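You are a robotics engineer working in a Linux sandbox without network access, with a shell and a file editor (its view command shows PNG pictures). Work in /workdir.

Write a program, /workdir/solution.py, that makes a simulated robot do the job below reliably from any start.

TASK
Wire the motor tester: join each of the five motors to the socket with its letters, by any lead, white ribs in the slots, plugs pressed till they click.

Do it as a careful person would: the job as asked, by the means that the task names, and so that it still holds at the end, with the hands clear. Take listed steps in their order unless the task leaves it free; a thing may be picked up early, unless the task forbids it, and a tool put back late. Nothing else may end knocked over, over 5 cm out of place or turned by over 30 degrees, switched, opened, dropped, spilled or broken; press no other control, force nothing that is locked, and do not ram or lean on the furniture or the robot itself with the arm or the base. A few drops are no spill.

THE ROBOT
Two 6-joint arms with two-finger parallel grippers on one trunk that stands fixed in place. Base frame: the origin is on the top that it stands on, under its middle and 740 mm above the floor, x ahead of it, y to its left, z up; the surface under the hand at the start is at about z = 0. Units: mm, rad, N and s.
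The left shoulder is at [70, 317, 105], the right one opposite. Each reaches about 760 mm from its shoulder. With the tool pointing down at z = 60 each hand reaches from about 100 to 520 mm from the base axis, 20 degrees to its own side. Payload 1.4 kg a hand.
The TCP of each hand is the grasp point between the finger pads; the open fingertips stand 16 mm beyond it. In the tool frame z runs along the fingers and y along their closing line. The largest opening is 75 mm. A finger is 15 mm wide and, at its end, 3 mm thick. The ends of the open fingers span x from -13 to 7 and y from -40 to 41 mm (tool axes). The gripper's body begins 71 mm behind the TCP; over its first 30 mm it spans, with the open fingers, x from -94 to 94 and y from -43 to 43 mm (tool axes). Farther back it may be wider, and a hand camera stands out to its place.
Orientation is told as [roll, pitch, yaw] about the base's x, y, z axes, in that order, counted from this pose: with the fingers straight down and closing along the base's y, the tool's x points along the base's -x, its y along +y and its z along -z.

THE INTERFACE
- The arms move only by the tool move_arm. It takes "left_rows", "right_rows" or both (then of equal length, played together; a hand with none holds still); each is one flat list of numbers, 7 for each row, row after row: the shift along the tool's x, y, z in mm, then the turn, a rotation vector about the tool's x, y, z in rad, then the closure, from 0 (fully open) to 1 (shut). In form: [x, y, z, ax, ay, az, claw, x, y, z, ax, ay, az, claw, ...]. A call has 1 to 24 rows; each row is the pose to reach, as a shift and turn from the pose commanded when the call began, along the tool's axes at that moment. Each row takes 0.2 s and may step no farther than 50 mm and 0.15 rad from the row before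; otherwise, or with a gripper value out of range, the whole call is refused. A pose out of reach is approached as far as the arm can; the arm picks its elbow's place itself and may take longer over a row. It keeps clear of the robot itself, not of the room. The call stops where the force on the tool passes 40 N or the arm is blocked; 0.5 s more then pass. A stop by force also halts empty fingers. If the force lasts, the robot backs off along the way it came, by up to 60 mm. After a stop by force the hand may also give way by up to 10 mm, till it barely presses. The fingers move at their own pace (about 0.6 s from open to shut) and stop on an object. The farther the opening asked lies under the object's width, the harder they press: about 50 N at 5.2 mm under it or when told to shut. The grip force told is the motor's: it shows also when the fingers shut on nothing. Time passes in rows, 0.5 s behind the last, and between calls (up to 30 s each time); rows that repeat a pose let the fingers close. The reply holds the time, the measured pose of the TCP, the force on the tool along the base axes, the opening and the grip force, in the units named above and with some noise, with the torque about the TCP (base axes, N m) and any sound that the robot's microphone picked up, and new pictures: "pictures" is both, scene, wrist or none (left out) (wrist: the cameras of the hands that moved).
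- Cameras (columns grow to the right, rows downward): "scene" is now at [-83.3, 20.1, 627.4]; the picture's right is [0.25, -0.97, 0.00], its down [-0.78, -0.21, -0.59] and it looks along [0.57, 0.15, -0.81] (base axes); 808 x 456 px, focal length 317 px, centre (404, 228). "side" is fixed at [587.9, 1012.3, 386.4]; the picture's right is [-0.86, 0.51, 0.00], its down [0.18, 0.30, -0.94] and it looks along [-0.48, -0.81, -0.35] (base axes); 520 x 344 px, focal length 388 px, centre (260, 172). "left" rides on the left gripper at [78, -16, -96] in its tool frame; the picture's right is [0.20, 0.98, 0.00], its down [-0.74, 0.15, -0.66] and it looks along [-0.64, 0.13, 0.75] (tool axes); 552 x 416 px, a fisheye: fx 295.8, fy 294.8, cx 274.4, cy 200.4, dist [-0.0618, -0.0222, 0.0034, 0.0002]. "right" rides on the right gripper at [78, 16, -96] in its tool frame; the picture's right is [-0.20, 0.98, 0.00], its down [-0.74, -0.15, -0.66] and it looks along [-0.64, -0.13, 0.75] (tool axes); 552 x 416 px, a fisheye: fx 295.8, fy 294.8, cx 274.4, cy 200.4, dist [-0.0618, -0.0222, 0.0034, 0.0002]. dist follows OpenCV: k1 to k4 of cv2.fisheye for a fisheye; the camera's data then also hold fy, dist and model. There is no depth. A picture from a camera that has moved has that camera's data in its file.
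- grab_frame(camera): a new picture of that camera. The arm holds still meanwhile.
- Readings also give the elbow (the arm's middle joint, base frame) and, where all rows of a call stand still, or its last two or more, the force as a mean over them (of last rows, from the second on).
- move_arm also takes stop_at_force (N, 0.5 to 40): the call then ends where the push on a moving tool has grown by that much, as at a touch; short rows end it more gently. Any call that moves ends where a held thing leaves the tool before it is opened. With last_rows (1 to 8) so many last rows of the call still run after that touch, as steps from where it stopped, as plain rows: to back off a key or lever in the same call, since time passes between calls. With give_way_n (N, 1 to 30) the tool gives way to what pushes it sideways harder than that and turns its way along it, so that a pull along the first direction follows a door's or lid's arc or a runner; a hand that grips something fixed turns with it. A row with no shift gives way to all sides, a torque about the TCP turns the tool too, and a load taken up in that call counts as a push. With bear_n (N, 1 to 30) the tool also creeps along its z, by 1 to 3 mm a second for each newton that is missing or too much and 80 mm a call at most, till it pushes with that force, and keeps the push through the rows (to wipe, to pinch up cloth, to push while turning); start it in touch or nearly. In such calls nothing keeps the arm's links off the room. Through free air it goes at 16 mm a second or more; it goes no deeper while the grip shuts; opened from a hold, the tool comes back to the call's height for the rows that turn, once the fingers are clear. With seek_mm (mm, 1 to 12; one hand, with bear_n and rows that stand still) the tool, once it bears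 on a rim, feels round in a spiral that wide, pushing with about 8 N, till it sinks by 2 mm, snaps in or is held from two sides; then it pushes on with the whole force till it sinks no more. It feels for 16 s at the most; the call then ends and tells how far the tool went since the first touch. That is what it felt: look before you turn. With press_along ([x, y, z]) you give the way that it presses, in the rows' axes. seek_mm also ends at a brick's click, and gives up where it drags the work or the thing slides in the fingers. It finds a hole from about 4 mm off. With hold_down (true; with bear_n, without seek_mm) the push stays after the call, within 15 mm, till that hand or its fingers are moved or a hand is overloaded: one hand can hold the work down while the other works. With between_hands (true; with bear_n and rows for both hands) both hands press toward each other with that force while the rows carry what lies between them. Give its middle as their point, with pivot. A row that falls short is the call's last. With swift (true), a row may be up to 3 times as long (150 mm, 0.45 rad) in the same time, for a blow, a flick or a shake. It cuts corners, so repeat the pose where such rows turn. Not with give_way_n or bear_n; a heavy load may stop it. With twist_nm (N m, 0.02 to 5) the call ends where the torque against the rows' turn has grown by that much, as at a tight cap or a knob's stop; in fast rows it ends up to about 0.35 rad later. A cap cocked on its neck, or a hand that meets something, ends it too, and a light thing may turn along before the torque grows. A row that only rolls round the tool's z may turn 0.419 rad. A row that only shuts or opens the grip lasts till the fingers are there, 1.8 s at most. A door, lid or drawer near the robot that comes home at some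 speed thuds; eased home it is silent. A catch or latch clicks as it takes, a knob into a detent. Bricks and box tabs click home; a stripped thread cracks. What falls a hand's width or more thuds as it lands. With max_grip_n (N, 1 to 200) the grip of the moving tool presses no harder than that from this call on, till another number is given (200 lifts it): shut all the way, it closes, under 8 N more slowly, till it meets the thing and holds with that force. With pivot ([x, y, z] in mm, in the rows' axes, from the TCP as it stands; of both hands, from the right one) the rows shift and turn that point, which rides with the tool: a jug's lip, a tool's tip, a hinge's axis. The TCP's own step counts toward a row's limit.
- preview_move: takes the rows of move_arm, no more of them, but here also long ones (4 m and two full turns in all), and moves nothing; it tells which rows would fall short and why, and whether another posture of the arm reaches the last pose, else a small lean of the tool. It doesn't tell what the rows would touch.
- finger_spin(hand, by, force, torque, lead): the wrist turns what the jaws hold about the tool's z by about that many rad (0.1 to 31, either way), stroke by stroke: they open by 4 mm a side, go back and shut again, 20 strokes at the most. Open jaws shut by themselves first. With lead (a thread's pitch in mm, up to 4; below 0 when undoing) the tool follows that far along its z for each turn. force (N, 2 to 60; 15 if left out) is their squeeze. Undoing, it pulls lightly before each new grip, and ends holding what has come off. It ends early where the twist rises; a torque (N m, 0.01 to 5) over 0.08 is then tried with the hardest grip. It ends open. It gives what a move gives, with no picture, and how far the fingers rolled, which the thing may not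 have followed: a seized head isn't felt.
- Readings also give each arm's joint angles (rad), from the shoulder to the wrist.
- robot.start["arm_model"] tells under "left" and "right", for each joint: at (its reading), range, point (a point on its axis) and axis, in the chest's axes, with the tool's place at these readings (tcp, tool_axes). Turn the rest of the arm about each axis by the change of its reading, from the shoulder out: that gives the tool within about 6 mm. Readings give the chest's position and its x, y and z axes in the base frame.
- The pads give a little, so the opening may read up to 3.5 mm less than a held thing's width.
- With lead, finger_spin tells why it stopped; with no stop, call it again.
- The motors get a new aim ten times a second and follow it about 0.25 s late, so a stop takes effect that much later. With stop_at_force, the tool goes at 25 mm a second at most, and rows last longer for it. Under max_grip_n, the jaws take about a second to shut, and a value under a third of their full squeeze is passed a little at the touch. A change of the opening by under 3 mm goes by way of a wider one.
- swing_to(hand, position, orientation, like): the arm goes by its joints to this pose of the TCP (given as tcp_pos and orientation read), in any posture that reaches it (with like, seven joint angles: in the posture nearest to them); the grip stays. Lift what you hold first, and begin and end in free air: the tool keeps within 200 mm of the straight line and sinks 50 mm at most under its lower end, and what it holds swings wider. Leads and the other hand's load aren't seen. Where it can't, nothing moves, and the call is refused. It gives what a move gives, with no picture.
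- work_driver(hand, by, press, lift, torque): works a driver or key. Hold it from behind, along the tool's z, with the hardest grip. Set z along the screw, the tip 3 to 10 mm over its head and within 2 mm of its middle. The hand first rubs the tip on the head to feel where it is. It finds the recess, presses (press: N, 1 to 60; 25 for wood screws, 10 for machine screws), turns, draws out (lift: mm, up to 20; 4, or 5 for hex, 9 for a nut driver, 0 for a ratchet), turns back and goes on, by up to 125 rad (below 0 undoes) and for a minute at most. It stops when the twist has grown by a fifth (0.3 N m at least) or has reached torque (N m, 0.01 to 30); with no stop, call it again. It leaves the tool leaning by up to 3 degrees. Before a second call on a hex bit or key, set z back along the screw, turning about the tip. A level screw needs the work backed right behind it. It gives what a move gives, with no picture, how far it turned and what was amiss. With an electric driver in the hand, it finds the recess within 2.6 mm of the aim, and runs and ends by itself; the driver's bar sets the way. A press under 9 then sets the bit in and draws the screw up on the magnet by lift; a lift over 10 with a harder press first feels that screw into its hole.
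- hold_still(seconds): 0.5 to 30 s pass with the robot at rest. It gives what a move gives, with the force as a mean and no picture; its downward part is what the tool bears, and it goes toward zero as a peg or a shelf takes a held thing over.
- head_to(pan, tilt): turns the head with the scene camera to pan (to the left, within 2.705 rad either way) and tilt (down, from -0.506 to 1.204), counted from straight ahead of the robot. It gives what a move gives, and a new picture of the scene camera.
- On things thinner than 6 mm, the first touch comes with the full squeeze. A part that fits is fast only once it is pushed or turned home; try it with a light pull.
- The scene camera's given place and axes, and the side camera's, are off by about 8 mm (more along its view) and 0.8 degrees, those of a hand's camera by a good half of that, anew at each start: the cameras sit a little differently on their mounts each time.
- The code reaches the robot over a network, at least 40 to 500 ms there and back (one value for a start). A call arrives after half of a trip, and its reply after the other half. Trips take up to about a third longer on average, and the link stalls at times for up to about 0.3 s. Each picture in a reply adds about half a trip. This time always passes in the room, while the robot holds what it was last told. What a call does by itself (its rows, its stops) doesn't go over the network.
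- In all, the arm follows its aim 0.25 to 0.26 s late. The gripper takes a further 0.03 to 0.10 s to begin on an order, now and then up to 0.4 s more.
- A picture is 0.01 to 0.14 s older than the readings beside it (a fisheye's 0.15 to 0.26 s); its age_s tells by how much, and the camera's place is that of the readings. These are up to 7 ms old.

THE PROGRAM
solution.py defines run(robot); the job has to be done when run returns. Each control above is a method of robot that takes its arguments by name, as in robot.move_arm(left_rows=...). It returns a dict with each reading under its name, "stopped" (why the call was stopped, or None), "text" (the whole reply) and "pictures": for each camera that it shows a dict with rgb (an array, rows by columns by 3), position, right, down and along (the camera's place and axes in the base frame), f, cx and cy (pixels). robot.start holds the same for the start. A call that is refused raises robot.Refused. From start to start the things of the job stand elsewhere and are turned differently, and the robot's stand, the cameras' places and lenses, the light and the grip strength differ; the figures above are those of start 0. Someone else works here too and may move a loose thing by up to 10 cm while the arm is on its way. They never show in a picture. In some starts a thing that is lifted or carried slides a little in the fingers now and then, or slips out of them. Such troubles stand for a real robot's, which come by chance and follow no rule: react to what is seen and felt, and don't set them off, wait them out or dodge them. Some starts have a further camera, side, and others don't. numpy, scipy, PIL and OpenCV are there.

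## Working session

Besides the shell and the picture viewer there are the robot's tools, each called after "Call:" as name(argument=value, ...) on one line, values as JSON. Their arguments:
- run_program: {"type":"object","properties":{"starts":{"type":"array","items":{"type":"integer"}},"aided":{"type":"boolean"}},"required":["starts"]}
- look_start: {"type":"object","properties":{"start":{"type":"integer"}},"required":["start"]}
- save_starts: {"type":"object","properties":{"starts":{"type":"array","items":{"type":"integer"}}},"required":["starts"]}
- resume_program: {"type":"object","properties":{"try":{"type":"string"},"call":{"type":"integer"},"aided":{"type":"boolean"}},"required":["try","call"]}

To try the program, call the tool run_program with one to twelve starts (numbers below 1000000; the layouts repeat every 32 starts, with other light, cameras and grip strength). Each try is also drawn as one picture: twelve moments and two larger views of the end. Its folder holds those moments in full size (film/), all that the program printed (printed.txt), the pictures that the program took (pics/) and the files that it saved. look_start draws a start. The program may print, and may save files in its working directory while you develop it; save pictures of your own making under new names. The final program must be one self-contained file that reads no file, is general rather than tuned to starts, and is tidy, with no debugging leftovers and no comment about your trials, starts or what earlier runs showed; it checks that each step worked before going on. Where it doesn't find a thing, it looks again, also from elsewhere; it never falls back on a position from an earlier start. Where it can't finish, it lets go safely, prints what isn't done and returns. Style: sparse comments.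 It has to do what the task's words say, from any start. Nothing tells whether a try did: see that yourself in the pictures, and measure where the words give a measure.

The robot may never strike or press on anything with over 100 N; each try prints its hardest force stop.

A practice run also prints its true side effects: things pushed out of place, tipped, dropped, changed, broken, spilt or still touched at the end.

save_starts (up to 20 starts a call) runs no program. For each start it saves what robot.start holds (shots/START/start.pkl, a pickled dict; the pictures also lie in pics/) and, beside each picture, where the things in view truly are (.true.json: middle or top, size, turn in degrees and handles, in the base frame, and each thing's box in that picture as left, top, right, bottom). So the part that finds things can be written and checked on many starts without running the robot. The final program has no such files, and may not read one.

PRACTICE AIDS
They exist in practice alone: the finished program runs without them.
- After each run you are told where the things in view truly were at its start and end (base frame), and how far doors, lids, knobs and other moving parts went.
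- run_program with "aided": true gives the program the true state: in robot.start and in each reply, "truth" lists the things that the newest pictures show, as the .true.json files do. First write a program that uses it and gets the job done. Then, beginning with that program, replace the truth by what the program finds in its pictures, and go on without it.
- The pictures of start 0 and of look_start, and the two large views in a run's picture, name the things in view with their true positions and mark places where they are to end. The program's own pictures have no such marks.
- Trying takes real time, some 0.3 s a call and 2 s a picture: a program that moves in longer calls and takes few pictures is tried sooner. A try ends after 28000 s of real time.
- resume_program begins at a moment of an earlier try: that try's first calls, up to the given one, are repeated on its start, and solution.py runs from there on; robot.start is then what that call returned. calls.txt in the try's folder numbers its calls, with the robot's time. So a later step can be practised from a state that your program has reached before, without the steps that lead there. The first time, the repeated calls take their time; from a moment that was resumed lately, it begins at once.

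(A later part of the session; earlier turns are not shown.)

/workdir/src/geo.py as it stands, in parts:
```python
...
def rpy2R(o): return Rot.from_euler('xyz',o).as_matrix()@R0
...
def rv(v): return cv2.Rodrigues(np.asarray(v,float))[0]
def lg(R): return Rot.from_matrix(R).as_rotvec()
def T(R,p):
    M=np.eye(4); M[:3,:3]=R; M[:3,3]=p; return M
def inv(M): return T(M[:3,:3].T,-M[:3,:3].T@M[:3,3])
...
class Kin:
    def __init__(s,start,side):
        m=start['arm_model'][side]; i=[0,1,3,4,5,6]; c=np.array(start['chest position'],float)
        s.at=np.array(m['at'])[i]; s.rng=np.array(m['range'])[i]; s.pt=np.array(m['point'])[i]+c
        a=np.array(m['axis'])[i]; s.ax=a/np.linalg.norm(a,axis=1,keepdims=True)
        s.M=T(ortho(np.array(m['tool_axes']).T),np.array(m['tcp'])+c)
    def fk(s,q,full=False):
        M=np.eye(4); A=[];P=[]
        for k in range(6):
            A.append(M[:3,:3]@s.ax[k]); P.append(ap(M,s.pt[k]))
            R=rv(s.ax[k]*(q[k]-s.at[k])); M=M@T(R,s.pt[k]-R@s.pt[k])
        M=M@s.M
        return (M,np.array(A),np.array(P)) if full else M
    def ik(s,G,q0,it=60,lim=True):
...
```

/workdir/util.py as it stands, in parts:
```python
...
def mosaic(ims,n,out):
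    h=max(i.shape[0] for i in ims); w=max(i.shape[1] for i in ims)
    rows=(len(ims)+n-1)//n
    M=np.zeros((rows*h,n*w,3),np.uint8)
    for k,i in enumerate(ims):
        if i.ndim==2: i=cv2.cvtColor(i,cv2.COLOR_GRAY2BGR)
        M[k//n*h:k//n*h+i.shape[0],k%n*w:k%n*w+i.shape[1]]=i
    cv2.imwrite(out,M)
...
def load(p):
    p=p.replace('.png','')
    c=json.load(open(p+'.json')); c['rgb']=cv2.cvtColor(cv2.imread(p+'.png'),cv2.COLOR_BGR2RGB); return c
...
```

Call:
run_program(starts=[0], aided=true)

```text
start 0: the program ran to its end; ended at 71 s after 54 calls; force stops 0; side effects: none; picture: runs/005_start0/film.png
truly, at the start (base frame, mm): red-plugged lead middle [182.0, 601.0, 3.0]; red lead plug middle [186.0, 494.0, 6.0], turned 14.0 degrees; red lead plug middle [229.0, 504.0, 6.0], turned 14.0 degrees; blue-plugged lead middle [299.0, 609.0, 3.0]; blue lead plug middle [278.0, 503.0, 6.0], turned 0.0 degrees; blue lead plug middle [322.0, 503.0, 6.0], turned 0.0 degrees; green-plugged lead middle [399.0, 597.0, 3.0]; green lead plug middle [386.0, 489.0, 6.0], turned 5.0 degrees; green lead plug middle [430.0, 493.0, 6.0], turned 5.0 degrees; yellow-plugged lead middle [126.0, 26.0, 3.0]; yellow lead plug middle [103.0, 132.0, 6.0], turned -179.0 degrees; yellow lead plug middle [147.0, 132.0, 6.0], turned -179.0 degrees; orange-plugged lead middle [343.0, -84.0, 3.0]; orange lead plug middle [336.0, 24.0, 6.0], turned 172.0 degrees; orange lead plug middle [380.0, 18.0, 6.0], turned 172.0 degrees; ring gear middle [290.0, -265.0, 14.0], turned -90.0 degrees
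truly, at the end (base frame, mm): red-plugged lead middle [182.0, 601.0, 3.0]; red lead plug middle [186.0, 494.0, 6.0], turned 14.0 degrees; red lead plug middle [229.0, 504.0, 6.0], turned 14.0 degrees; blue-plugged lead middle [299.0, 609.0, 3.0]; blue lead plug middle [278.0, 503.0, 6.0], turned 0.0 degrees; blue lead plug middle [322.0, 503.0, 6.0], turned 0.0 degrees; green-plugged lead middle [399.0, 597.0, 3.0]; green lead plug middle [386.0, 489.0, 6.0], turned 5.0 degrees; green lead plug middle [430.0, 493.0, 6.0], turned 5.0 degrees; yellow-plugged lead middle [126.0, 26.0, 3.0]; yellow lead plug middle [103.0, 132.0, 6.0], turned -179.0 degrees; yellow lead plug middle [147.0, 132.0, 6.0], turned -179.0 degrees; orange-plugged lead middle [343.0, -84.0, 3.0]; orange lead plug middle [336.0, 24.0, 6.0], turned 172.0 degrees; orange lead plug middle [380.0, 18.0, 6.0], turned 172.0 degrees; ring gear middle [290.0, -265.0, 14.0], turned -90.0 degrees
.  2.  4.  2.  7. -8.] F [-1.   0.8 -1.4]
1 -2 p [295.  249.4 129.2] err [-1.   3.4 -0.8] qerr [-6.  0.  5.  2.  7. -8.] F [-1.   0.5 -1.1]
2 2 p [295.1 249.4 129.3] err [-0.9  3.4 -2.7] qerr [-6.  0. 11. -6.  7. -8.] F [-1.7  1.5 -1.2]
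2 2 p [295.4 248.9 131. ] err [-0.6  2.9 -3. ] qerr [-6. -2. 14. -9.  7. -8.] F [-1.7  1.1 -2.8]
2 2 p [295.7 248.8 133.6] err [-0.3  2.8 -2.4] qerr [-8. -2. 12. -8.  7. -8.] F [ 0.9  0.  -0.9]
2 2 p [295.6 248.6 135.5] err [-0.4  2.6 -2.5] qerr [-6. -0. 11. -8.  7. -6.] F [-3.2  0.8 -1.4]
2 2 p [295.5 248.4 137.7] err [-0.5  2.4 -2.3] qerr [-4. -1. 13. -9.  7. -4.] F [-2.7  1.4 -2.6]
2 -2 p [295.7 248.4 137.5] err [-0.3  2.4 -0.5] qerr [-4. -3.  5. -2.  7. -4.] F [1.4 0.2 1.2]
2 -2 p [295.9 248.2 137.5] err [-0.1  2.2  1.5] qerr [-4. -0. -4.  6.  7. -4.] F [-0.8  0.1 -0.1]
2 -2 p [296.4 247.7 135.5] err [0.4 1.7 1.5] qerr [-3. -2. -5.  3.  7. -4.] F [ 2.7 -0.2  1.3]
2 -2 p [296.9 247.8 133.8] err [0.9 1.8 1.8] qerr [-3.  0. -8.  4.  7. -4.] F [ 1.5 -0.3  1.8]
2 -2 p [297.1 247.9 131.3] err [1.1 1.9 1.3] qerr [-3.  0. -5.  2.  7. -4.] F [1.2 0.3 2. ]
2 -2 p [296.6 247.5 129.3] err [0.6 1.5 1.3] qerr [-3.  0. -6.  4.  7. -3.] F [1.6 0.4 1. ]
2 -2 p [296.9 247.9 128.8] err [0.9 1.9 2.8] qerr [ -4.   0. -11.   7.   7.  -3.] F [0.9 0.4 2.2]
 p [278.8 465.7 128.3] err [  0.8 -40.3  48.3] aerr [ 20.4 -19.8 -61.7] q [-0.65  0.34  1.46  1.53  1.51 -0.22] F [-4.4 -3.2 -2.2] w 36.0
 p [301.2 476.8  89.3] err [ 23.2 -31.2  59.3] aerr [ 21.  -20.  -61.4] q [-0.64  0.44  1.48  1.4   1.5  -0.2 ] F [0.3 0.  1.3] w 36.0
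 p [314.6 477.8  62.2] err [ 36.6 -30.2  62.2] aerr [ 20.9 -19.8 -61.4] q [-0.62  0.5   1.49  1.32  1.5  -0.18] F [ 0.4 -0.3  1.5] w 36.0
clock: 70.2
left_tcp_pos: [314.6, 477.8, 62.2]
left_orientation: [-0.098, 0.159, 0.438]
left_contact_force: [0.4, -0.3, 1.5]
left_torque: [0.0, 0.03, -0.03]
left_grip_width: 36.0
left_finger_force: 0.0
left_joint angles: [-0.621, 0.501, 0.0, 1.491, 1.325, 1.503, -0.18]
left_elbow: [178.8, 385.1, 337.0]
right_tcp_pos: [359.5, -315.3, 164.6]
right_orientation: [0.012, 0.0, 0.008]
right_contact_force: [-1.1, -0.2, -0.7]
right_torque: [0.03, -0.01, 0.03]
right_grip_width: 75.0
right_finger_force: 0.0
right_joint angles: [-0.049, 0.293, 0.0, 1.33, 1.52, 1.559, -0.058]
right_elbow: [155.9, -305.0, 358.0]
left joints allow a turn about the tool's z of: [1.92, -2.269]
chest position: [-0.0, 0.0, 105.0]
chest axes: [[1.0, 0.0, 0.0], [0.0, 1.0, 0.0], [0.0, 0.0, 1.0]]
head pan, tilt: [0.257, 0.942]
```

```bash
cd /workdir; head -42 runs/005_start0/printed.txt | cut -c1-200; ls runs/005_start0/pics | grep png | tr '\n' ' '; python3 -c "
from util import *
import glob
fs=sorted(glob.glob('runs/005_start0/pics/*right.png'))
mosaic([cv2.resize(cv2.imread(f),None,fx=1.2,fy=1.2) for f in fs[1:4]],3,'v/a.png')
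"
```

```text
<class 'list'> [{'name': 'red-plugged lead', 'centre': [182.0, 601.0, 3.0], 'corners': [[181.0, 516.0, 6.0], [223.0, 526.0, 6.0], [183.0, 668.0, 2.0], [149.0, 660.0, 2.0]], 'top_z': 6.0}, {'name': 're
R p [ 331.6 -128.3  117.9] err [ 31.6 -18.3 -32.1] aerr [-0.2  0.2 -0.7] q [ 0.28 -0.04  2.    0.88  0.78 -1.15] F [-0.1 -1.3  1.7] w 75.0
L p [297.3  31.4 130.6] err [-2.7  1.4  0.6] aerr [-0.3  0.5 -0.2] q [0.76 0.47 1.22 1.45 1.56 0.76] F [-4.3  4.7 -3.6] w 75.0
0 2 p [301.3 250.2 130.1] err [-0.7  0.2  0.1] qerr [ 3.  4. -2.  6.  9.  5.] F [ 0.4 -0.4  1. ]
0 2 p [301.4 250.7 130.1] err [-2.6  0.7  0.1] qerr [ 3. -4.  4.  5.  9.  4.] F [-0.4  0.1  0. ]
0 2 p [302.2 250.9 129.6] err [-3.8  0.9 -0.4] qerr [ 4. -8. 11.  5.  9.  5.] F [-2.8 -0.5 -1.8]
0 2 p [304.5 251.  129. ] err [-3.5  1.  -1. ] qerr [ 3. -4. 10.  4.  9.  5.] F [-2.9  0.4 -1.2]
0 2 p [305.6 251.1 128.9] err [-4.4  1.1 -1.1] qerr [ 3. -9. 15.  3.  9.  4.] F [-2.5 -0.7 -0.9]
0 -2 p [305.5 251.  128.9] err [-2.5  1.  -1.1] qerr [ 1. -2.  8.  2.  9.  3.] F [-1.6  0.3 -0.7]
0 -2 p [305.4 250.8 128.9] err [-0.6  0.8 -1.1] qerr [2. 6. 0. 3. 7. 2.] F [ 1.3 -0.2 -0.5]
0 -2 p [305.3 250.6 128.8] err [ 1.3  0.6 -1.2] qerr [ 3. 11. -8.  3.  7.  1.] F [ 3.5 -0.7  2.2]
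0 -2 p [303.3 251.1 129.1] err [ 1.3  1.1 -0.9] qerr [-0. 10. -7.  2.  7. -0.] F [ 3.8 -1.3  1.7]
0 -2 p [301.6 250.7 129.6] err [ 1.6  0.7 -0.4] qerr [ 2.  9. -8.  2.  7. -1.] F [ 2.9 -0.6  1.3]
0 -2 p [298.8 251.  129.2] err [ 0.8  1.  -0.8] qerr [ 0.  9. -6.  3.  7. -1.] F [2.9 1.  1. ]
0 -2 p [297.3 251.2 130. ] err [1.3 1.2 0. ] qerr [-1.  8. -8.  3.  7. -2.] F [2.1 1.6 1.5]
1 2 p [296.5 252.2 129.3] err [ 0.5  0.2 -0.7] qerr [ 3.  7. -6.  3.  7.  5.] F [ 2.6 -0.3  0.6]
1 2 p [296.9 253.2 129.4] err [ 0.9 -0.8 -0.6] qerr [ 6.  9. -6.  2.  7.  8.] F [ 2.6 -0.8  1.8]
1 2 p [295.9 255.6 128.9] err [-0.1 -0.4 -1.1] qerr [ 6.  7. -2.  3.  9.  6.] F [ 2.5 -0.7  0.8]
1 2 p [296.3 257.7 129.1] err [ 0.3 -0.3 -0.9] qerr [ 5.  6. -3.  3.  9.  8.] F [ 2.8 -0.6  0.5]
1 2 p [296.5 260.2 129.1] err [ 0.5  0.2 -0.9] qerr [ 5.  7. -4.  3.  9.  6.] F [ 1.2 -0.8  1.1]
1 -2 p [296.5 259.4 128.9] err [ 0.5  1.4 -1.1] qerr [-1.  6. -3.  2.  9. -1.] F [1.7 0.7 1.3]
1 -2 p [296.4 258.8 128.9] err [ 0.4  2.8 -1.1] qerr [-6.  5. -2.  2.  9. -6.] F [0.4 1.2 0.6]
1 -2 p [296.3 257.1 129. ] err [ 0.3  3.1 -1. ] qerr [-6.  3. -0.  2.  7. -8.] F [ 0.4 -0.3  0.6]
1 -2 p [295.8 254.6 129.2] err [-0.2  2.6 -0.8] qerr [-6.  2.  1.  2.  7. -6.] F [0.4 0.1 0.6]
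1 -2 p [295.6 253.2 129. ] err [-0.4  3.2 -1. ] qerr [-6.  3.  2.  2.  7. -8.] F [-0.7  1.4 -0.6]
1 -2 p [295.3 251.4 129. ] err [-0.7  3.4 -1. ] qerr [-6.  2.  4.  2.  7. -8.] F [-1.   0.8 -1.4]
1 -2 p [295.  249.4 129.2] err [-1.   3.4 -0.8] qerr [-6.  0.  5.  2.  7. -8.] F [-1.   0.5 -1.1]
2 2 p [295.1 249.4 129.3] err [-0.9  3.4 -2.7] qerr [-6.  0. 11. -6.  7. -8.] F [-1.7  1.5 -1.2]
2 2 p [295.4 248.9 131. ] err [-0.6  2.9 -3. ] qerr [-6. -2. 14. -9.  7. -8.] F [-1.7  1.1 -2.8]
2 2 p [295.7 248.8 133.6] err [-0.3  2.8 -2.4] qerr [-8. -2. 12. -8.  7. -8.] F [ 0.9  0.  -0.9]
2 2 p [295.6 248.6 135.5] err [-0.4  2.6 -2.5] qerr [-6. -0. 11. -8.  7. -6.] F [-3.2  0.8 -1.4]
2 2 p [295.5 248.4 137.7] err [-0.5  2.4 -2.3] qerr [-4. -1. 13. -9.  7. -4.] F [-2.7  1.4 -2.6]
2 -2 p [295.7 248.4 137.5] err [-0.3  2.4 -0.5] qerr [-4. -3.  5. -2.  7. -4.] F [1.4 0.2 1.2]
2 -2 p [295.9 248.2 137.5] err [-0.1  2.2  1.5] qerr [-4. -0. -4.  6.  7. -4.] F [-0.8  0.1 -0.1]
2 -2 p [296.4 247.7 135.5] err [0.4 1.7 1.5] qerr [-3. -2. -5.  3.  7. -4.] F [ 2.7 -0.2  1.3]
2 -2 p [296.9 247.8 133.8] err [0.9 1.8 1.8] qerr [-3.  0. -8.  4.  7. -4.] F [ 1.5 -0.3  1.8]
2 -2 p [297.1 247.9 131.3] err [1.1 1.9 1.3] qerr [-3.  0. -5.  2.  7. -4.] F [1.2 0.3 2. ]
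2 -2 p [296.6 247.5 129.3] err [0.6 1.5 1.3] qerr [-3.  0. -6.  4.  7. -3.] F [1.6 0.4 1. ]
2 -2 p [296.9 247.9 128.8] err [0.9 1.9 2.8] qerr [ -4.   0. -11.   7.   7.  -3.] F [0.9 0.4 2.2]
 p [278.8 465.7 128.3] err [  0.8 -40.3  48.3] aerr [ 20.4 -19.8 -61.7] q [-0.65  0.34  1.46  1.53  1.51 -0.22] F [-4.4 -3.2 -2.2] w 36.0
 p [301.2 476.8  89.3] err [ 23.2 -31.2  59.3] aerr [ 21.  -20.  -61.4] q [-0.64  0.44  1.48  1.4   1.5  -0.2 ] F [0.3 0.  1.3] w 36.0
 p [314.6 477.8  62.2] err [ 36.6 -30.2  62.2] aerr [ 20.9 -19.8 -61.4] q [-0.62  0.5   1.49  1.32  1.5  -0.18] F [ 0.4 -0.3  1.5] w 36.0
000_left.png 000_right.png 000_scene.png 000_side.png 006_right.png 008_left.png 009_right.png 012_right.png 060_left.png 062_left.png 063_side.png 064_left.png 065_side.png 
```

View /workdir/v/a.png

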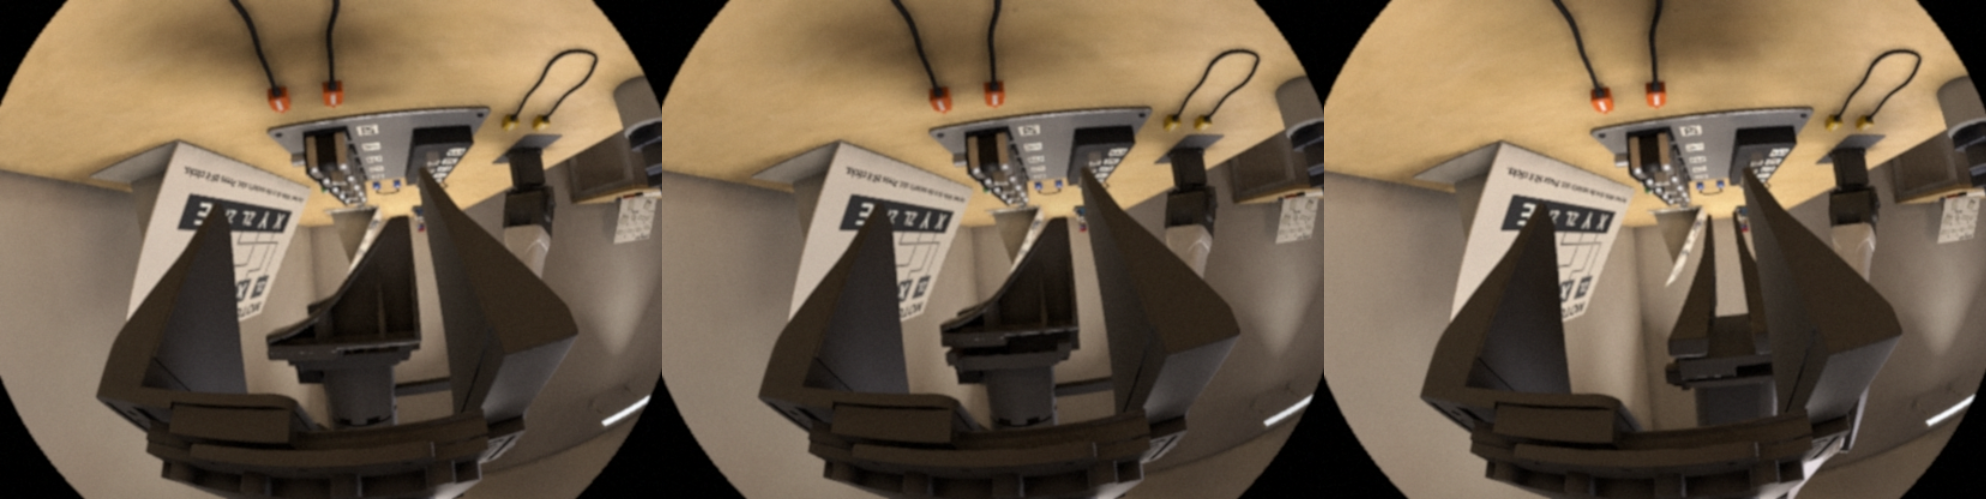

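```bash
cd /workdir; cat >> util.py <<'E'
def toolR(n,alpha):
    n=np.array([n[0],n[1],0.]); n/=np.linalg.norm(n); e=np.array([0,0,1.])
    z=n*np.sin(alpha)-e*np.cos(alpha); x=e*np.sin(alpha)+n*np.cos(alpha)
    return np.array([x,np.cross(z,x),z]).T
def trueplugs(s):
    Tt={}
    for c in ['scene','left','right','side']:
        try: t=json.load(open(f'/workdir/shots/{s}/pics/000_{c}.true.json'))
        except: continue
        for th in t['things']:
            if th['name'].endswith('lead plug'): Tt[(th['name'].split()[0],tuple(th['centre']))]=th['yaw']
    return [(k[0],np.array(k[1]),np.radians(v)) for k,v in sorted(Tt.items())]
E
cat > t1.py <<'E'
from util import *
d=pickle.load(open(f'shots/0/start.pkl','rb'))
K=Kin(d,'left'); K.rng=K.rng+[0.04,-0.04]
res={}
for s in range(32):
    for col,p,yaw in trueplugs(s):
        n=[np.sin(yaw),-np.cos(yaw)]; best=-99
        for al in range(-20,42,4):
            R=toolR(n,np.radians(al)); ok=True
            for h in (0,25):
                G=T(R,[p[0],p[1],1+h]-16*R[:,2])
                az=np.arctan2(p[1]-300,p[0]-60)
                q,e=K.ik(G,[-az,0.3,1.8,1.1,1.57,np.clip(np.arctan2(-n[1],-n[0])-az,-2,2)],it=30)
                ok&=e<1e-3
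            if ok: best=al
        res.setdefault(col,[]).append(best)
for k,v in res.items(): print(k,sorted(v))
E
python3 t1.py
python3 -c "
from util import *
def c(f,b,s): 
    im=cv2.imread('runs/005_start0/pics/'+f)[b[1]:b[3],b[0]:b[2]]; return cv2.resize(im,None,fx=s,fy=s,interpolation=cv2.INTER_CUBIC)
g=lambda i:(255*(i/255.)**0.55).astype(np.uint8)[::-1,::-1]
mosaic([g(c('009_right.png',(200,160,400,370),3)),g(c('012_right.png',(220,160,420,370),3)),cv2.resize(cv2.imread('runs/005_start0/pics/064_left.png'),None,fx=1.4,fy=1.4)[:,80:700]],3,'v/a.png')
"
```

```text
blue [16, 16, 16, 16, 20, 20, 20, 20, 24, 24, 24, 24, 24, 24, 24, 24, 28, 28, 28, 28, 28, 28, 28, 28, 28, 28, 28, 32, 32, 32, 32, 32, 32, 32, 36, 36, 36, 36, 36, 36, 36, 36, 36, 36, 36, 40, 40, 40, 40, 40, 40, 40, 40, 40, 40, 40, 40, 40, 40, 40, 40, 40, 40, 40]
green [-4, -4, -4, 0, 0, 4, 4, 8, 8, 8, 8, 8, 8, 8, 8, 12, 12, 12, 12, 12, 12, 12, 12, 12, 12, 16, 16, 16, 16, 16, 16, 16, 16, 16, 20, 20, 20, 20, 24, 24, 24, 24, 28, 28, 28, 28, 28, 28, 28, 32, 32, 36, 40, 40, 40, 40, 40, 40, 40, 40, 40, 40, 40, 40]
orange [0, 0, 0, 0, 4, 4, 4, 4, 8, 8, 8, 8, 8, 8, 8, 8, 8, 8, 12, 12, 12, 12, 12, 12, 12, 12, 12, 16, 16, 16, 16, 16, 16, 16, 16, 16, 16, 20, 20, 20, 20, 20, 20, 20, 20, 24, 24, 24, 24, 24, 24, 28, 28, 28, 28, 32, 32, 36, 40, 40, 40, 40, 40, 40]
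red [24, 24, 24, 24, 28, 28, 28, 28, 28, 28, 28, 28, 28, 32, 32, 32, 32, 32, 32, 36, 36, 36, 36, 36, 40, 40, 40, 40, 40, 40, 40, 40, 40, 40, 40, 40, 40, 40, 40, 40, 40, 40, 40, 40, 40, 40, 40, 40, 40, 40, 40, 40, 40, 40, 40, 40, 40, 40, 40, 40, 40, 40, 40, 40]
yellow [8, 12, 12, 12, 16, 16, 20, 20, 24, 24, 28, 28, 28, 28, 28, 28, 28, 28, 28, 32, 32, 32, 32, 32, 32, 32, 32, 32, 32, 32, 36, 36, 36, 36, 36, 36, 36, 40, 40, 40, 40, 40, 40, 40, 40, 40, 40, 40, 40, 40, 40, 40, 40, 40, 40, 40, 40, 40, 40, 40, 40, 40, 40, 40]
```

View /workdir/v/a.png

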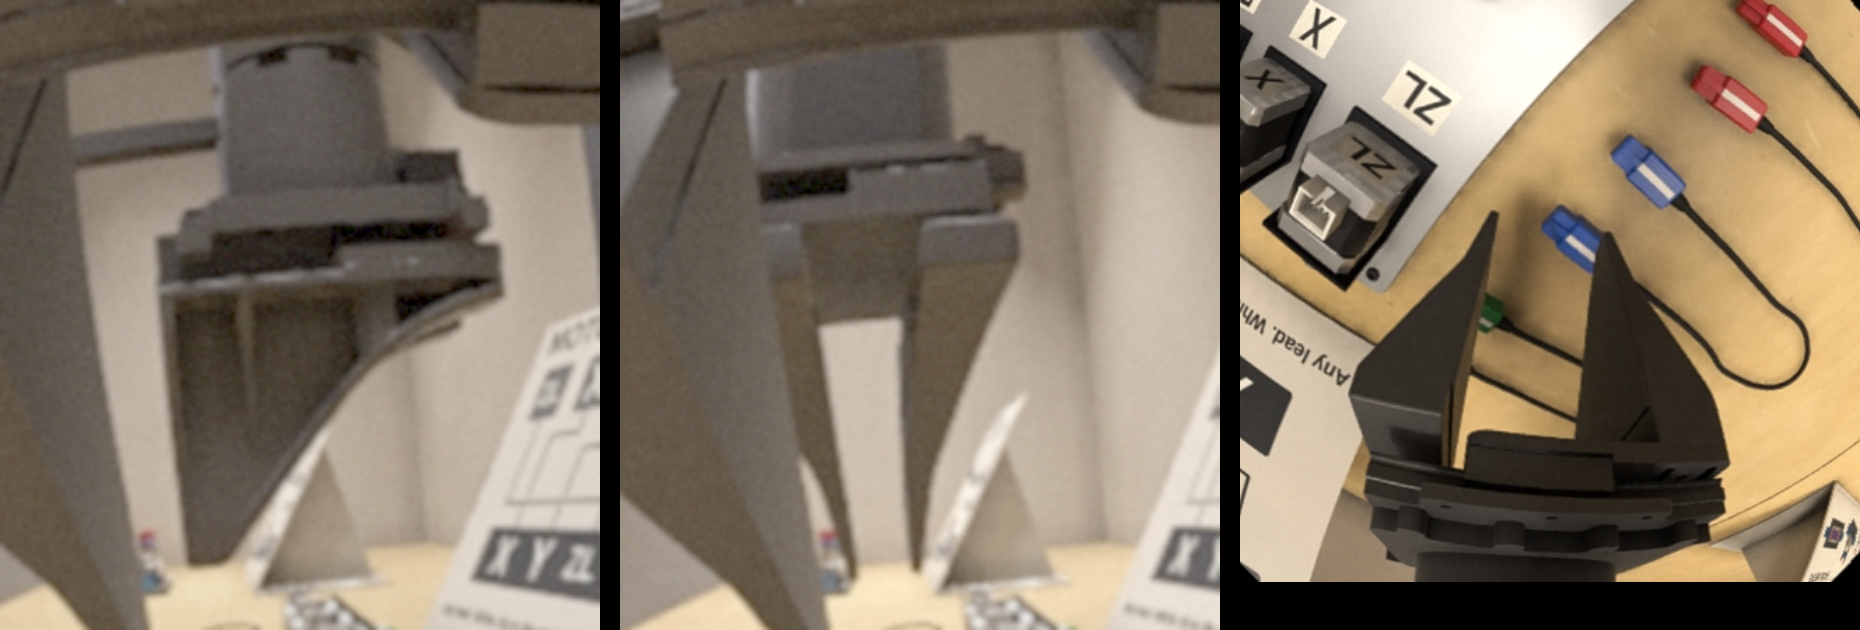

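```bash
cd /workdir; ls . src runs
```

```text
.:
ba.pkl
ba.py
ba2.pkl
ba2.py
pics
runs
shots
solution.py
src
start0
t1.py
util.py
v

runs:
002_start1
004_start0
005_start0

src:
arm0.py
base0.py
geo.py
```

```bash
cd /workdir; cat > src/arm0.py <<'E'
import pickle, time
np.set_printoptions(suppress=True,precision=2,linewidth=170)
def toolR(n,alpha):
    n=np.array([n[0],n[1],0.]); n/=np.linalg.norm(n); e=np.array([0,0,1.])
    z=n*np.sin(alpha)-e*np.cos(alpha); x=e*np.sin(alpha)+n*np.cos(alpha)
    return np.array([x,np.cross(z,x),z]).T
def tip(R,p): return T(R,np.array(p,float)-16*R[:,2])
class Arm:
    def __init__(s,robot,side,K):
        s.r=robot; s.side=side; s.K=K; s.take(robot.start); s.C=s.M.copy(); s.qc=s.q.copy(); s.claw=0.0 if s.w>70 else 1.0
    def take(s,r):
        s.last=r; s.M=T(rpy2R(r[s.side+'_orientation']),r[s.side+'_tcp_pos']); s.q=np.array(r[s.side+'_joint angles'])[[0,1,3,4,5,6]]
        s.F=np.array(r[s.side+'_contact_force']); s.w=r[s.side+'_grip_width']
    def rebase(s): s.C=s.M.copy(); s.qc=s.K.ik(s.C,s.q)[0]
    def play(s,P,claw=None,hold=0,**kw):
        if claw is not None: s.claw=claw
        P=P+[P[-1]]*hold
        while P:
            ch,P=P[:24],P[24:]; rows=[]
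            for G in ch:
                D=inv(s.C)@G; rows+=list(D[:3,3])+list(lg(D[:3,:3]))+[s.claw]
            k=dict(kw)
            if P: k.pop('pictures',None)
            r=s.r.move_arm(**{s.side+'_rows':[float(x) for x in rows]},**k)
            s.take(r); s.C=ch[-1]; s.qc=s.K.ik(s.C,s.q)[0]
            if r['stopped']:
                print('STOP',r['stopped']); s.rebase(); break
        return r
    def goj(s,G,step=35,**kw):
        q,e=s.K.ik(G,s.qc)
        if e>1e-3: print('UNREACHABLE',e,q)
        n=1
        while True:
            P=[s.K.fk(s.qc+(q-s.qc)*k/n) for k in range(n+1)]
            if all(np.linalg.norm(a[:3,3]-b[:3,3])<step and np.linalg.norm(lg(a[:3,:3].T@b[:3,:3]))<0.13 for a,b in zip(P,P[1:])): break
            n+=1
        return s.play(P[1:],**kw)
    def gol(s,G,step=20,astep=0.12,**kw):
        d=G[:3,3]-s.C[:3,3]; w=lg(s.C[:3,:3].T@G[:3,:3])
        n=max(1,int(np.ceil(max(np.linalg.norm(d)/step,np.linalg.norm(w)/astep))))
        return s.play([T(s.C[:3,:3]@rv(w*k/n),s.C[:3,3]+d*k/n) for k in range(1,n+1)],**kw)
    def by(s,d,**kw): return s.gol(T(s.C[:3,:3],s.C[:3,3]+d),**kw)
    def show(s,t=''):
        print(t,'p',s.M[:3,3].round(1),'err',(s.M-s.C)[:3,3].round(1),'aerr',np.degrees(lg(s.M[:3,:3]@s.C[:3,:3].T)).round(1),'q',s.q.round(3),'F',s.F,'w',s.w)
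def plugs(r,col):
    return [(t['centre'],t['yaw'],t['tilt']) for t in r.get('truth',[]) if t['name']==col+' lead plug']
E
python3 - <<'E'
import pickle
d=pickle.load(open('/workdir/shots/0/start.pkl','rb'))
open('/workdir/src/k0.py','w').write('START0='+repr({'arm_model':d['arm_model'],'chest position':list(d['chest position'])})+'\n')
E
cat src/geo.py src/arm0.py src/k0.py > solution.py; cat >> solution.py <<'E'
def run(robot):
    L=Arm(robot,'left',Kin(START0,'left'))
    R=toolR([0,-1],np.radians(22))
    L.goj(tip(R,[278,505,70]),hold=2,pictures='wrist'); L.show()
    for w in (55,36,16,0):
        L.by([0,0,0],claw=1-w/75,hold=4,pictures='wrist'); L.show()
    L.gol(tip(R,[278,505,25]),claw=1-36/75,hold=3,pictures='wrist'); L.show()
    r=L.gol(tip(R,[278,505,-15]),step=3,stop_at_force=4,pictures='wrist'); L.show(); print(r['text'])
    robot.grab_frame(camera='side')
E
```

```text
(no output)
```

Call:
run_program(starts=[0], aided=true)

```text
start 0: the program ran to its end; ended at 17 s after 8 calls; force stops 0; side effects: none; picture: runs/006_start0/film.png
truly, at the start (base frame, mm): red-plugged lead middle [182.0, 601.0, 3.0]; red lead plug middle [186.0, 494.0, 6.0], turned 14.0 degrees; red lead plug middle [229.0, 504.0, 6.0], turned 14.0 degrees; blue-plugged lead middle [299.0, 609.0, 3.0]; blue lead plug middle [278.0, 503.0, 6.0], turned 0.0 degrees; blue lead plug middle [322.0, 503.0, 6.0], turned 0.0 degrees; green-plugged lead middle [399.0, 597.0, 3.0]; green lead plug middle [386.0, 489.0, 6.0], turned 5.0 degrees; green lead plug middle [430.0, 493.0, 6.0], turned 5.0 degrees; yellow-plugged lead middle [126.0, 26.0, 3.0]; yellow lead plug middle [103.0, 132.0, 6.0], turned -179.0 degrees; yellow lead plug middle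 [147.0, 132.0, 6.0], turned -179.0 degrees; orange-plugged lead middle [343.0, -84.0, 3.0]; orange lead plug middle [336.0, 24.0, 6.0], turned 172.0 degrees; orange lead plug middle [380.0, 18.0, 6.0], turned 172.0 degrees; ring gear middle [290.0, -265.0, 14.0], turned -90.0 degrees
truly, at the end (base frame, mm): red-plugged lead middle [182.0, 601.0, 3.0]; red lead plug middle [186.0, 494.0, 6.0], turned 14.0 degrees; red lead plug middle [229.0, 504.0, 6.0], turned 14.0 degrees; blue-plugged lead middle [299.0, 609.0, 3.0]; blue lead plug middle [278.0, 503.0, 6.0], turned 0.0 degrees; blue lead plug middle [322.0, 503.0, 6.0], turned 0.0 degrees; green-plugged lead middle [399.0, 597.0, 3.0]; green lead plug middle [386.0, 489.0, 6.0], turned 5.0 degrees; green lead plug middle [430.0, 493.0, 6.0], turned 5.0 degrees; yellow-plugged lead middle [126.0, 26.0, 3.0]; yellow lead plug middle [103.0, 132.0, 6.0], turned -179.0 degrees; yellow lead plug middle [147.0, 132.0, 6.0], turned -179.0 degrees; orange-plugged lead middle [343.0, -84.0, 3.0]; orange lead plug middle [336.0, 24.0, 6.0], turned 172.0 degrees; orange lead plug middle [380.0, 18.0, 6.0], turned 172.0 degrees; ring gear middle [290.0, -265.0, 14.0], turned -90.0 degrees
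 p [276.4 509.9  84.9] err [-1.6 -1.1  0.1] aerr [ 0.5 -0.  -0.5] q [-0.96  0.53  1.44  1.49  1.36  0.57] F [-2.9 -3.2 -0.8] w 75.0
 p [276.3 510.3  85.1] err [-1.7 -0.7  0.3] aerr [ 0.5 -0.1 -0.3] q [-0.96  0.53  1.44  1.49  1.36  0.57] F [-1.8 -3.5 -0.7] w 55.0
 p [277.1 510.4  85. ] err [-0.9 -0.6  0.2] aerr [ 0.3  0.2 -0.2] q [-0.96  0.54  1.43  1.49  1.36  0.57] F [-2.  -3.3 -0.9] w 36.0
 p [277.4 510.3  85.1] err [-0.6 -0.7  0.3] aerr [ 0.3  0.1 -0.1] q [-0.96  0.54  1.43  1.49  1.36  0.57] F [-2.1 -2.6 -0.7] w 16.0
 p [277.2 510.6  85.2] err [-0.8 -0.4  0.4] aerr [ 0.3  0.1 -0.1] q [-0.96  0.54  1.43  1.49  1.36  0.57] F [-1.6 -3.5 -1.4] w 0.0
 p [277.  512.2  43.9] err [-1.   1.2  4.1] aerr [ 0.7 -0.2 -0.1] q [-0.96  0.57  1.54  1.34  1.36  0.57] F [-0.2  0.5  1. ] w 36.0
STOP stopped in row 10 (left hand): the force on the tool changed by as much as was asked; the commanded pose now lies on the row's line, as far along as the tool got
 p [277.9 513.6  23.9] err [0. 0. 0.] aerr [0. 0. 0.] q [-0.96  0.6   1.57  1.28  1.36  0.57] F [0.4 1.4 1. ] w 36.0
clock: 16.7
left_tcp_pos: [277.9, 513.6, 23.9]
left_orientation: [-0.002, 0.374, 1.567]
left_contact_force: [0.4, 1.4, 1.0]
left_torque: [0.02, 0.05, -0.03]
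left_grip_width: 36.0
left_finger_force: 0.0
left_joint angles: [-0.965, 0.604, 0.0, 1.569, 1.281, 1.361, 0.569]
left_elbow: [157.0, 439.9, 321.8]
right_tcp_pos: [397.1, -295.5, 128.3]
right_orientation: [0.007, 0.019, 0.0]
right_contact_force: [0.3, -0.3, 0.2]
right_torque: [-0.01, 0.03, -0.01]
right_grip_width: 75.0
right_finger_force: 0.1
right_joint angles: [0.009, 0.45, 0.0, 1.264, 1.449, 1.564, 0.009]
right_elbow: [195.0, -299.1, 342.9]
left joints allow a turn about the tool's z of: [2.793, -1.396]
chest position: [-0.0, 0.0, 105.0]
chest axes: [[1.0, 0.0, 0.0], [0.0, 1.0, 0.0], [0.0, 0.0, 1.0]]
head pan, tilt: [0.257, 0.942]
stopped in row 10 (left hand): the force on the tool changed by as much as was asked; the commanded pose now lies on the row's line, as far along as the tool got
```

```bash
cd /workdir; ls runs/006_start0/pics | grep png | tr '\n' ' '; python3 -c "
from util import *
import glob
fs=sorted(glob.glob('runs/006_start0/pics/*left.png'))[1:]
ims=[cv2.resize(cv2.imread(f)[60:330,150:420],None,fx=2,fy=2,interpolation=cv2.INTER_CUBIC) for f in fs[1:]]
mosaic(ims,3,'v/a.png')
"
```

```text
000_left.png 000_right.png 000_scene.png 000_side.png 001_left.png 002_left.png 004_left.png 005_left.png 006_left.png 008_left.png 009_left.png 010_side.png 
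```

View /workdir/v/a.png

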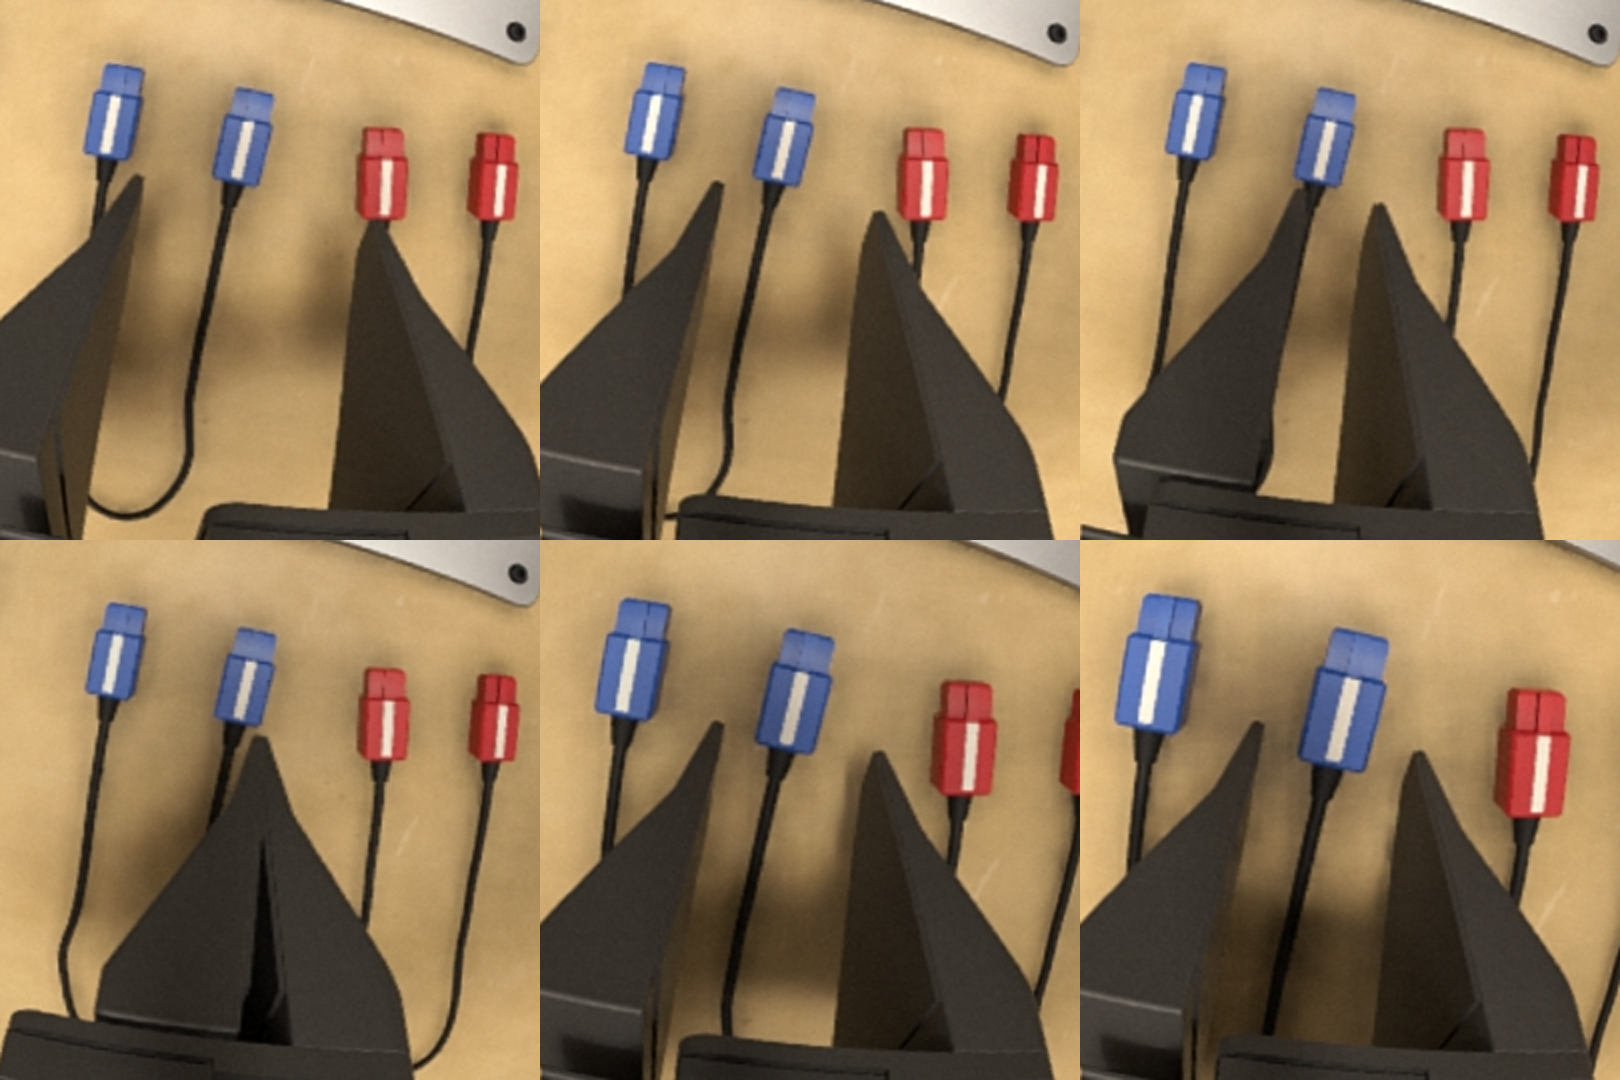

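```bash
cd /workdir; cat > t1.py <<'E'
from util import *
S={}
ims=[]
for s in range(32):
    for cam in ['left','right','scene']:
        c=load(f'shots/{s}/pics/000_{cam}'); t=json.load(open(f'shots/{s}/pics/000_{cam}.true.json'))
        im=cv2.GaussianBlur(c['rgb'],(0,0),0.7); hsv=cv2.cvtColor(im.astype(np.float32)/255,cv2.COLOR_RGB2HSV)
        m=(hsv[...,0]>20)&(hsv[...,0]<60)&(hsv[...,1]>.25)&(hsv[...,2]>.45)
        tab=np.median(im[m],0); S.setdefault((cam=='scene','table'),[]).append(np.median(hsv[m],0))
        lr=lambda v:np.stack([np.log((v[...,0]+8.)/(v[...,1]+8.)),np.log((v[...,2]+8.)/(v[...,1]+8.))],-1)
        if cam=='left': S.setdefault((False,'tablespread'),[]).append(np.r_[np.percentile(lr(im[m])-lr(tab),[1,99],axis=0).T.ravel()])
        for th in t['things']:
            if th['name'].endswith('lead plug') and 'box' in th:
                b=np.array(th['box']); 
                if b.min()<0: continue
                p=im[b[1]:b[3],b[0]:b[2]].reshape(-1,3).astype(float)
                if len(p)<20: continue
                d=lr(p)-lr(tab); k=(np.linalg.norm(d,axis=1)>0.3)&(np.ptp(p,axis=1)>50)
                if k.mean()>.25: S.setdefault((cam=='scene',th['name'].split()[0]),[]).append(np.r_[np.median(d[k],0),np.median(p[k],0).max()/tab.max()])
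for k,v in sorted(S.items()):
    v=np.array(v); print(k,len(v),v.min(0),np.median(v,0),v.max(0))
E
python3 t1.py; python3 -c "
from util import *
ims=[cv2.resize(cv2.imread(f'shots/{s}/pics/000_left.png')[:300],None,fx=.7,fy=.7) for s in (2,4,8,9,10,11,14,20,22,26,27,31)]
mosaic(ims,4,'v/a.png')"
```

```text
(False, 'blue') 5 [-0.5   0.8   0.66] [-0.48  0.86  0.77] [-0.46  0.88  0.8 ]
(False, 'green') 1 [-0.58 -0.26  0.58] [-0.58 -0.26  0.58] [-0.58 -0.26  0.58]
(False, 'red') 26 [0.62 0.13 0.63] [0.75 0.28 0.83] [0.89 0.3  0.98]
(False, 'table') 64 [31.28  0.37  0.57] [35.79  0.47  0.68] [40.68  0.52  0.99]
(False, 'tablespread') 32 [-0.17  0.02 -0.12  0.06] [-0.08  0.03 -0.06  0.21] [-0.02  0.07 -0.04  0.26]
(True, 'blue') 3 [-0.41  0.79  0.7 ] [-0.39  0.8   0.72] [-0.34  0.81  0.72]
(True, 'orange') 62 [ 0.36 -0.39  0.86] [ 0.46 -0.32  1.02] [ 0.51 -0.17  1.21]
(True, 'red') 24 [0.42 0.04 0.56] [0.54 0.16 0.77] [0.73 0.28 0.91]
(True, 'table') 32 [33.03  0.38  0.58] [35.06  0.46  0.66] [41.19  0.5   0.93]
(True, 'yellow') 54 [-0.01 -0.56  1.01] [ 0.03 -0.47  1.11] [ 0.05 -0.38  1.32]
```

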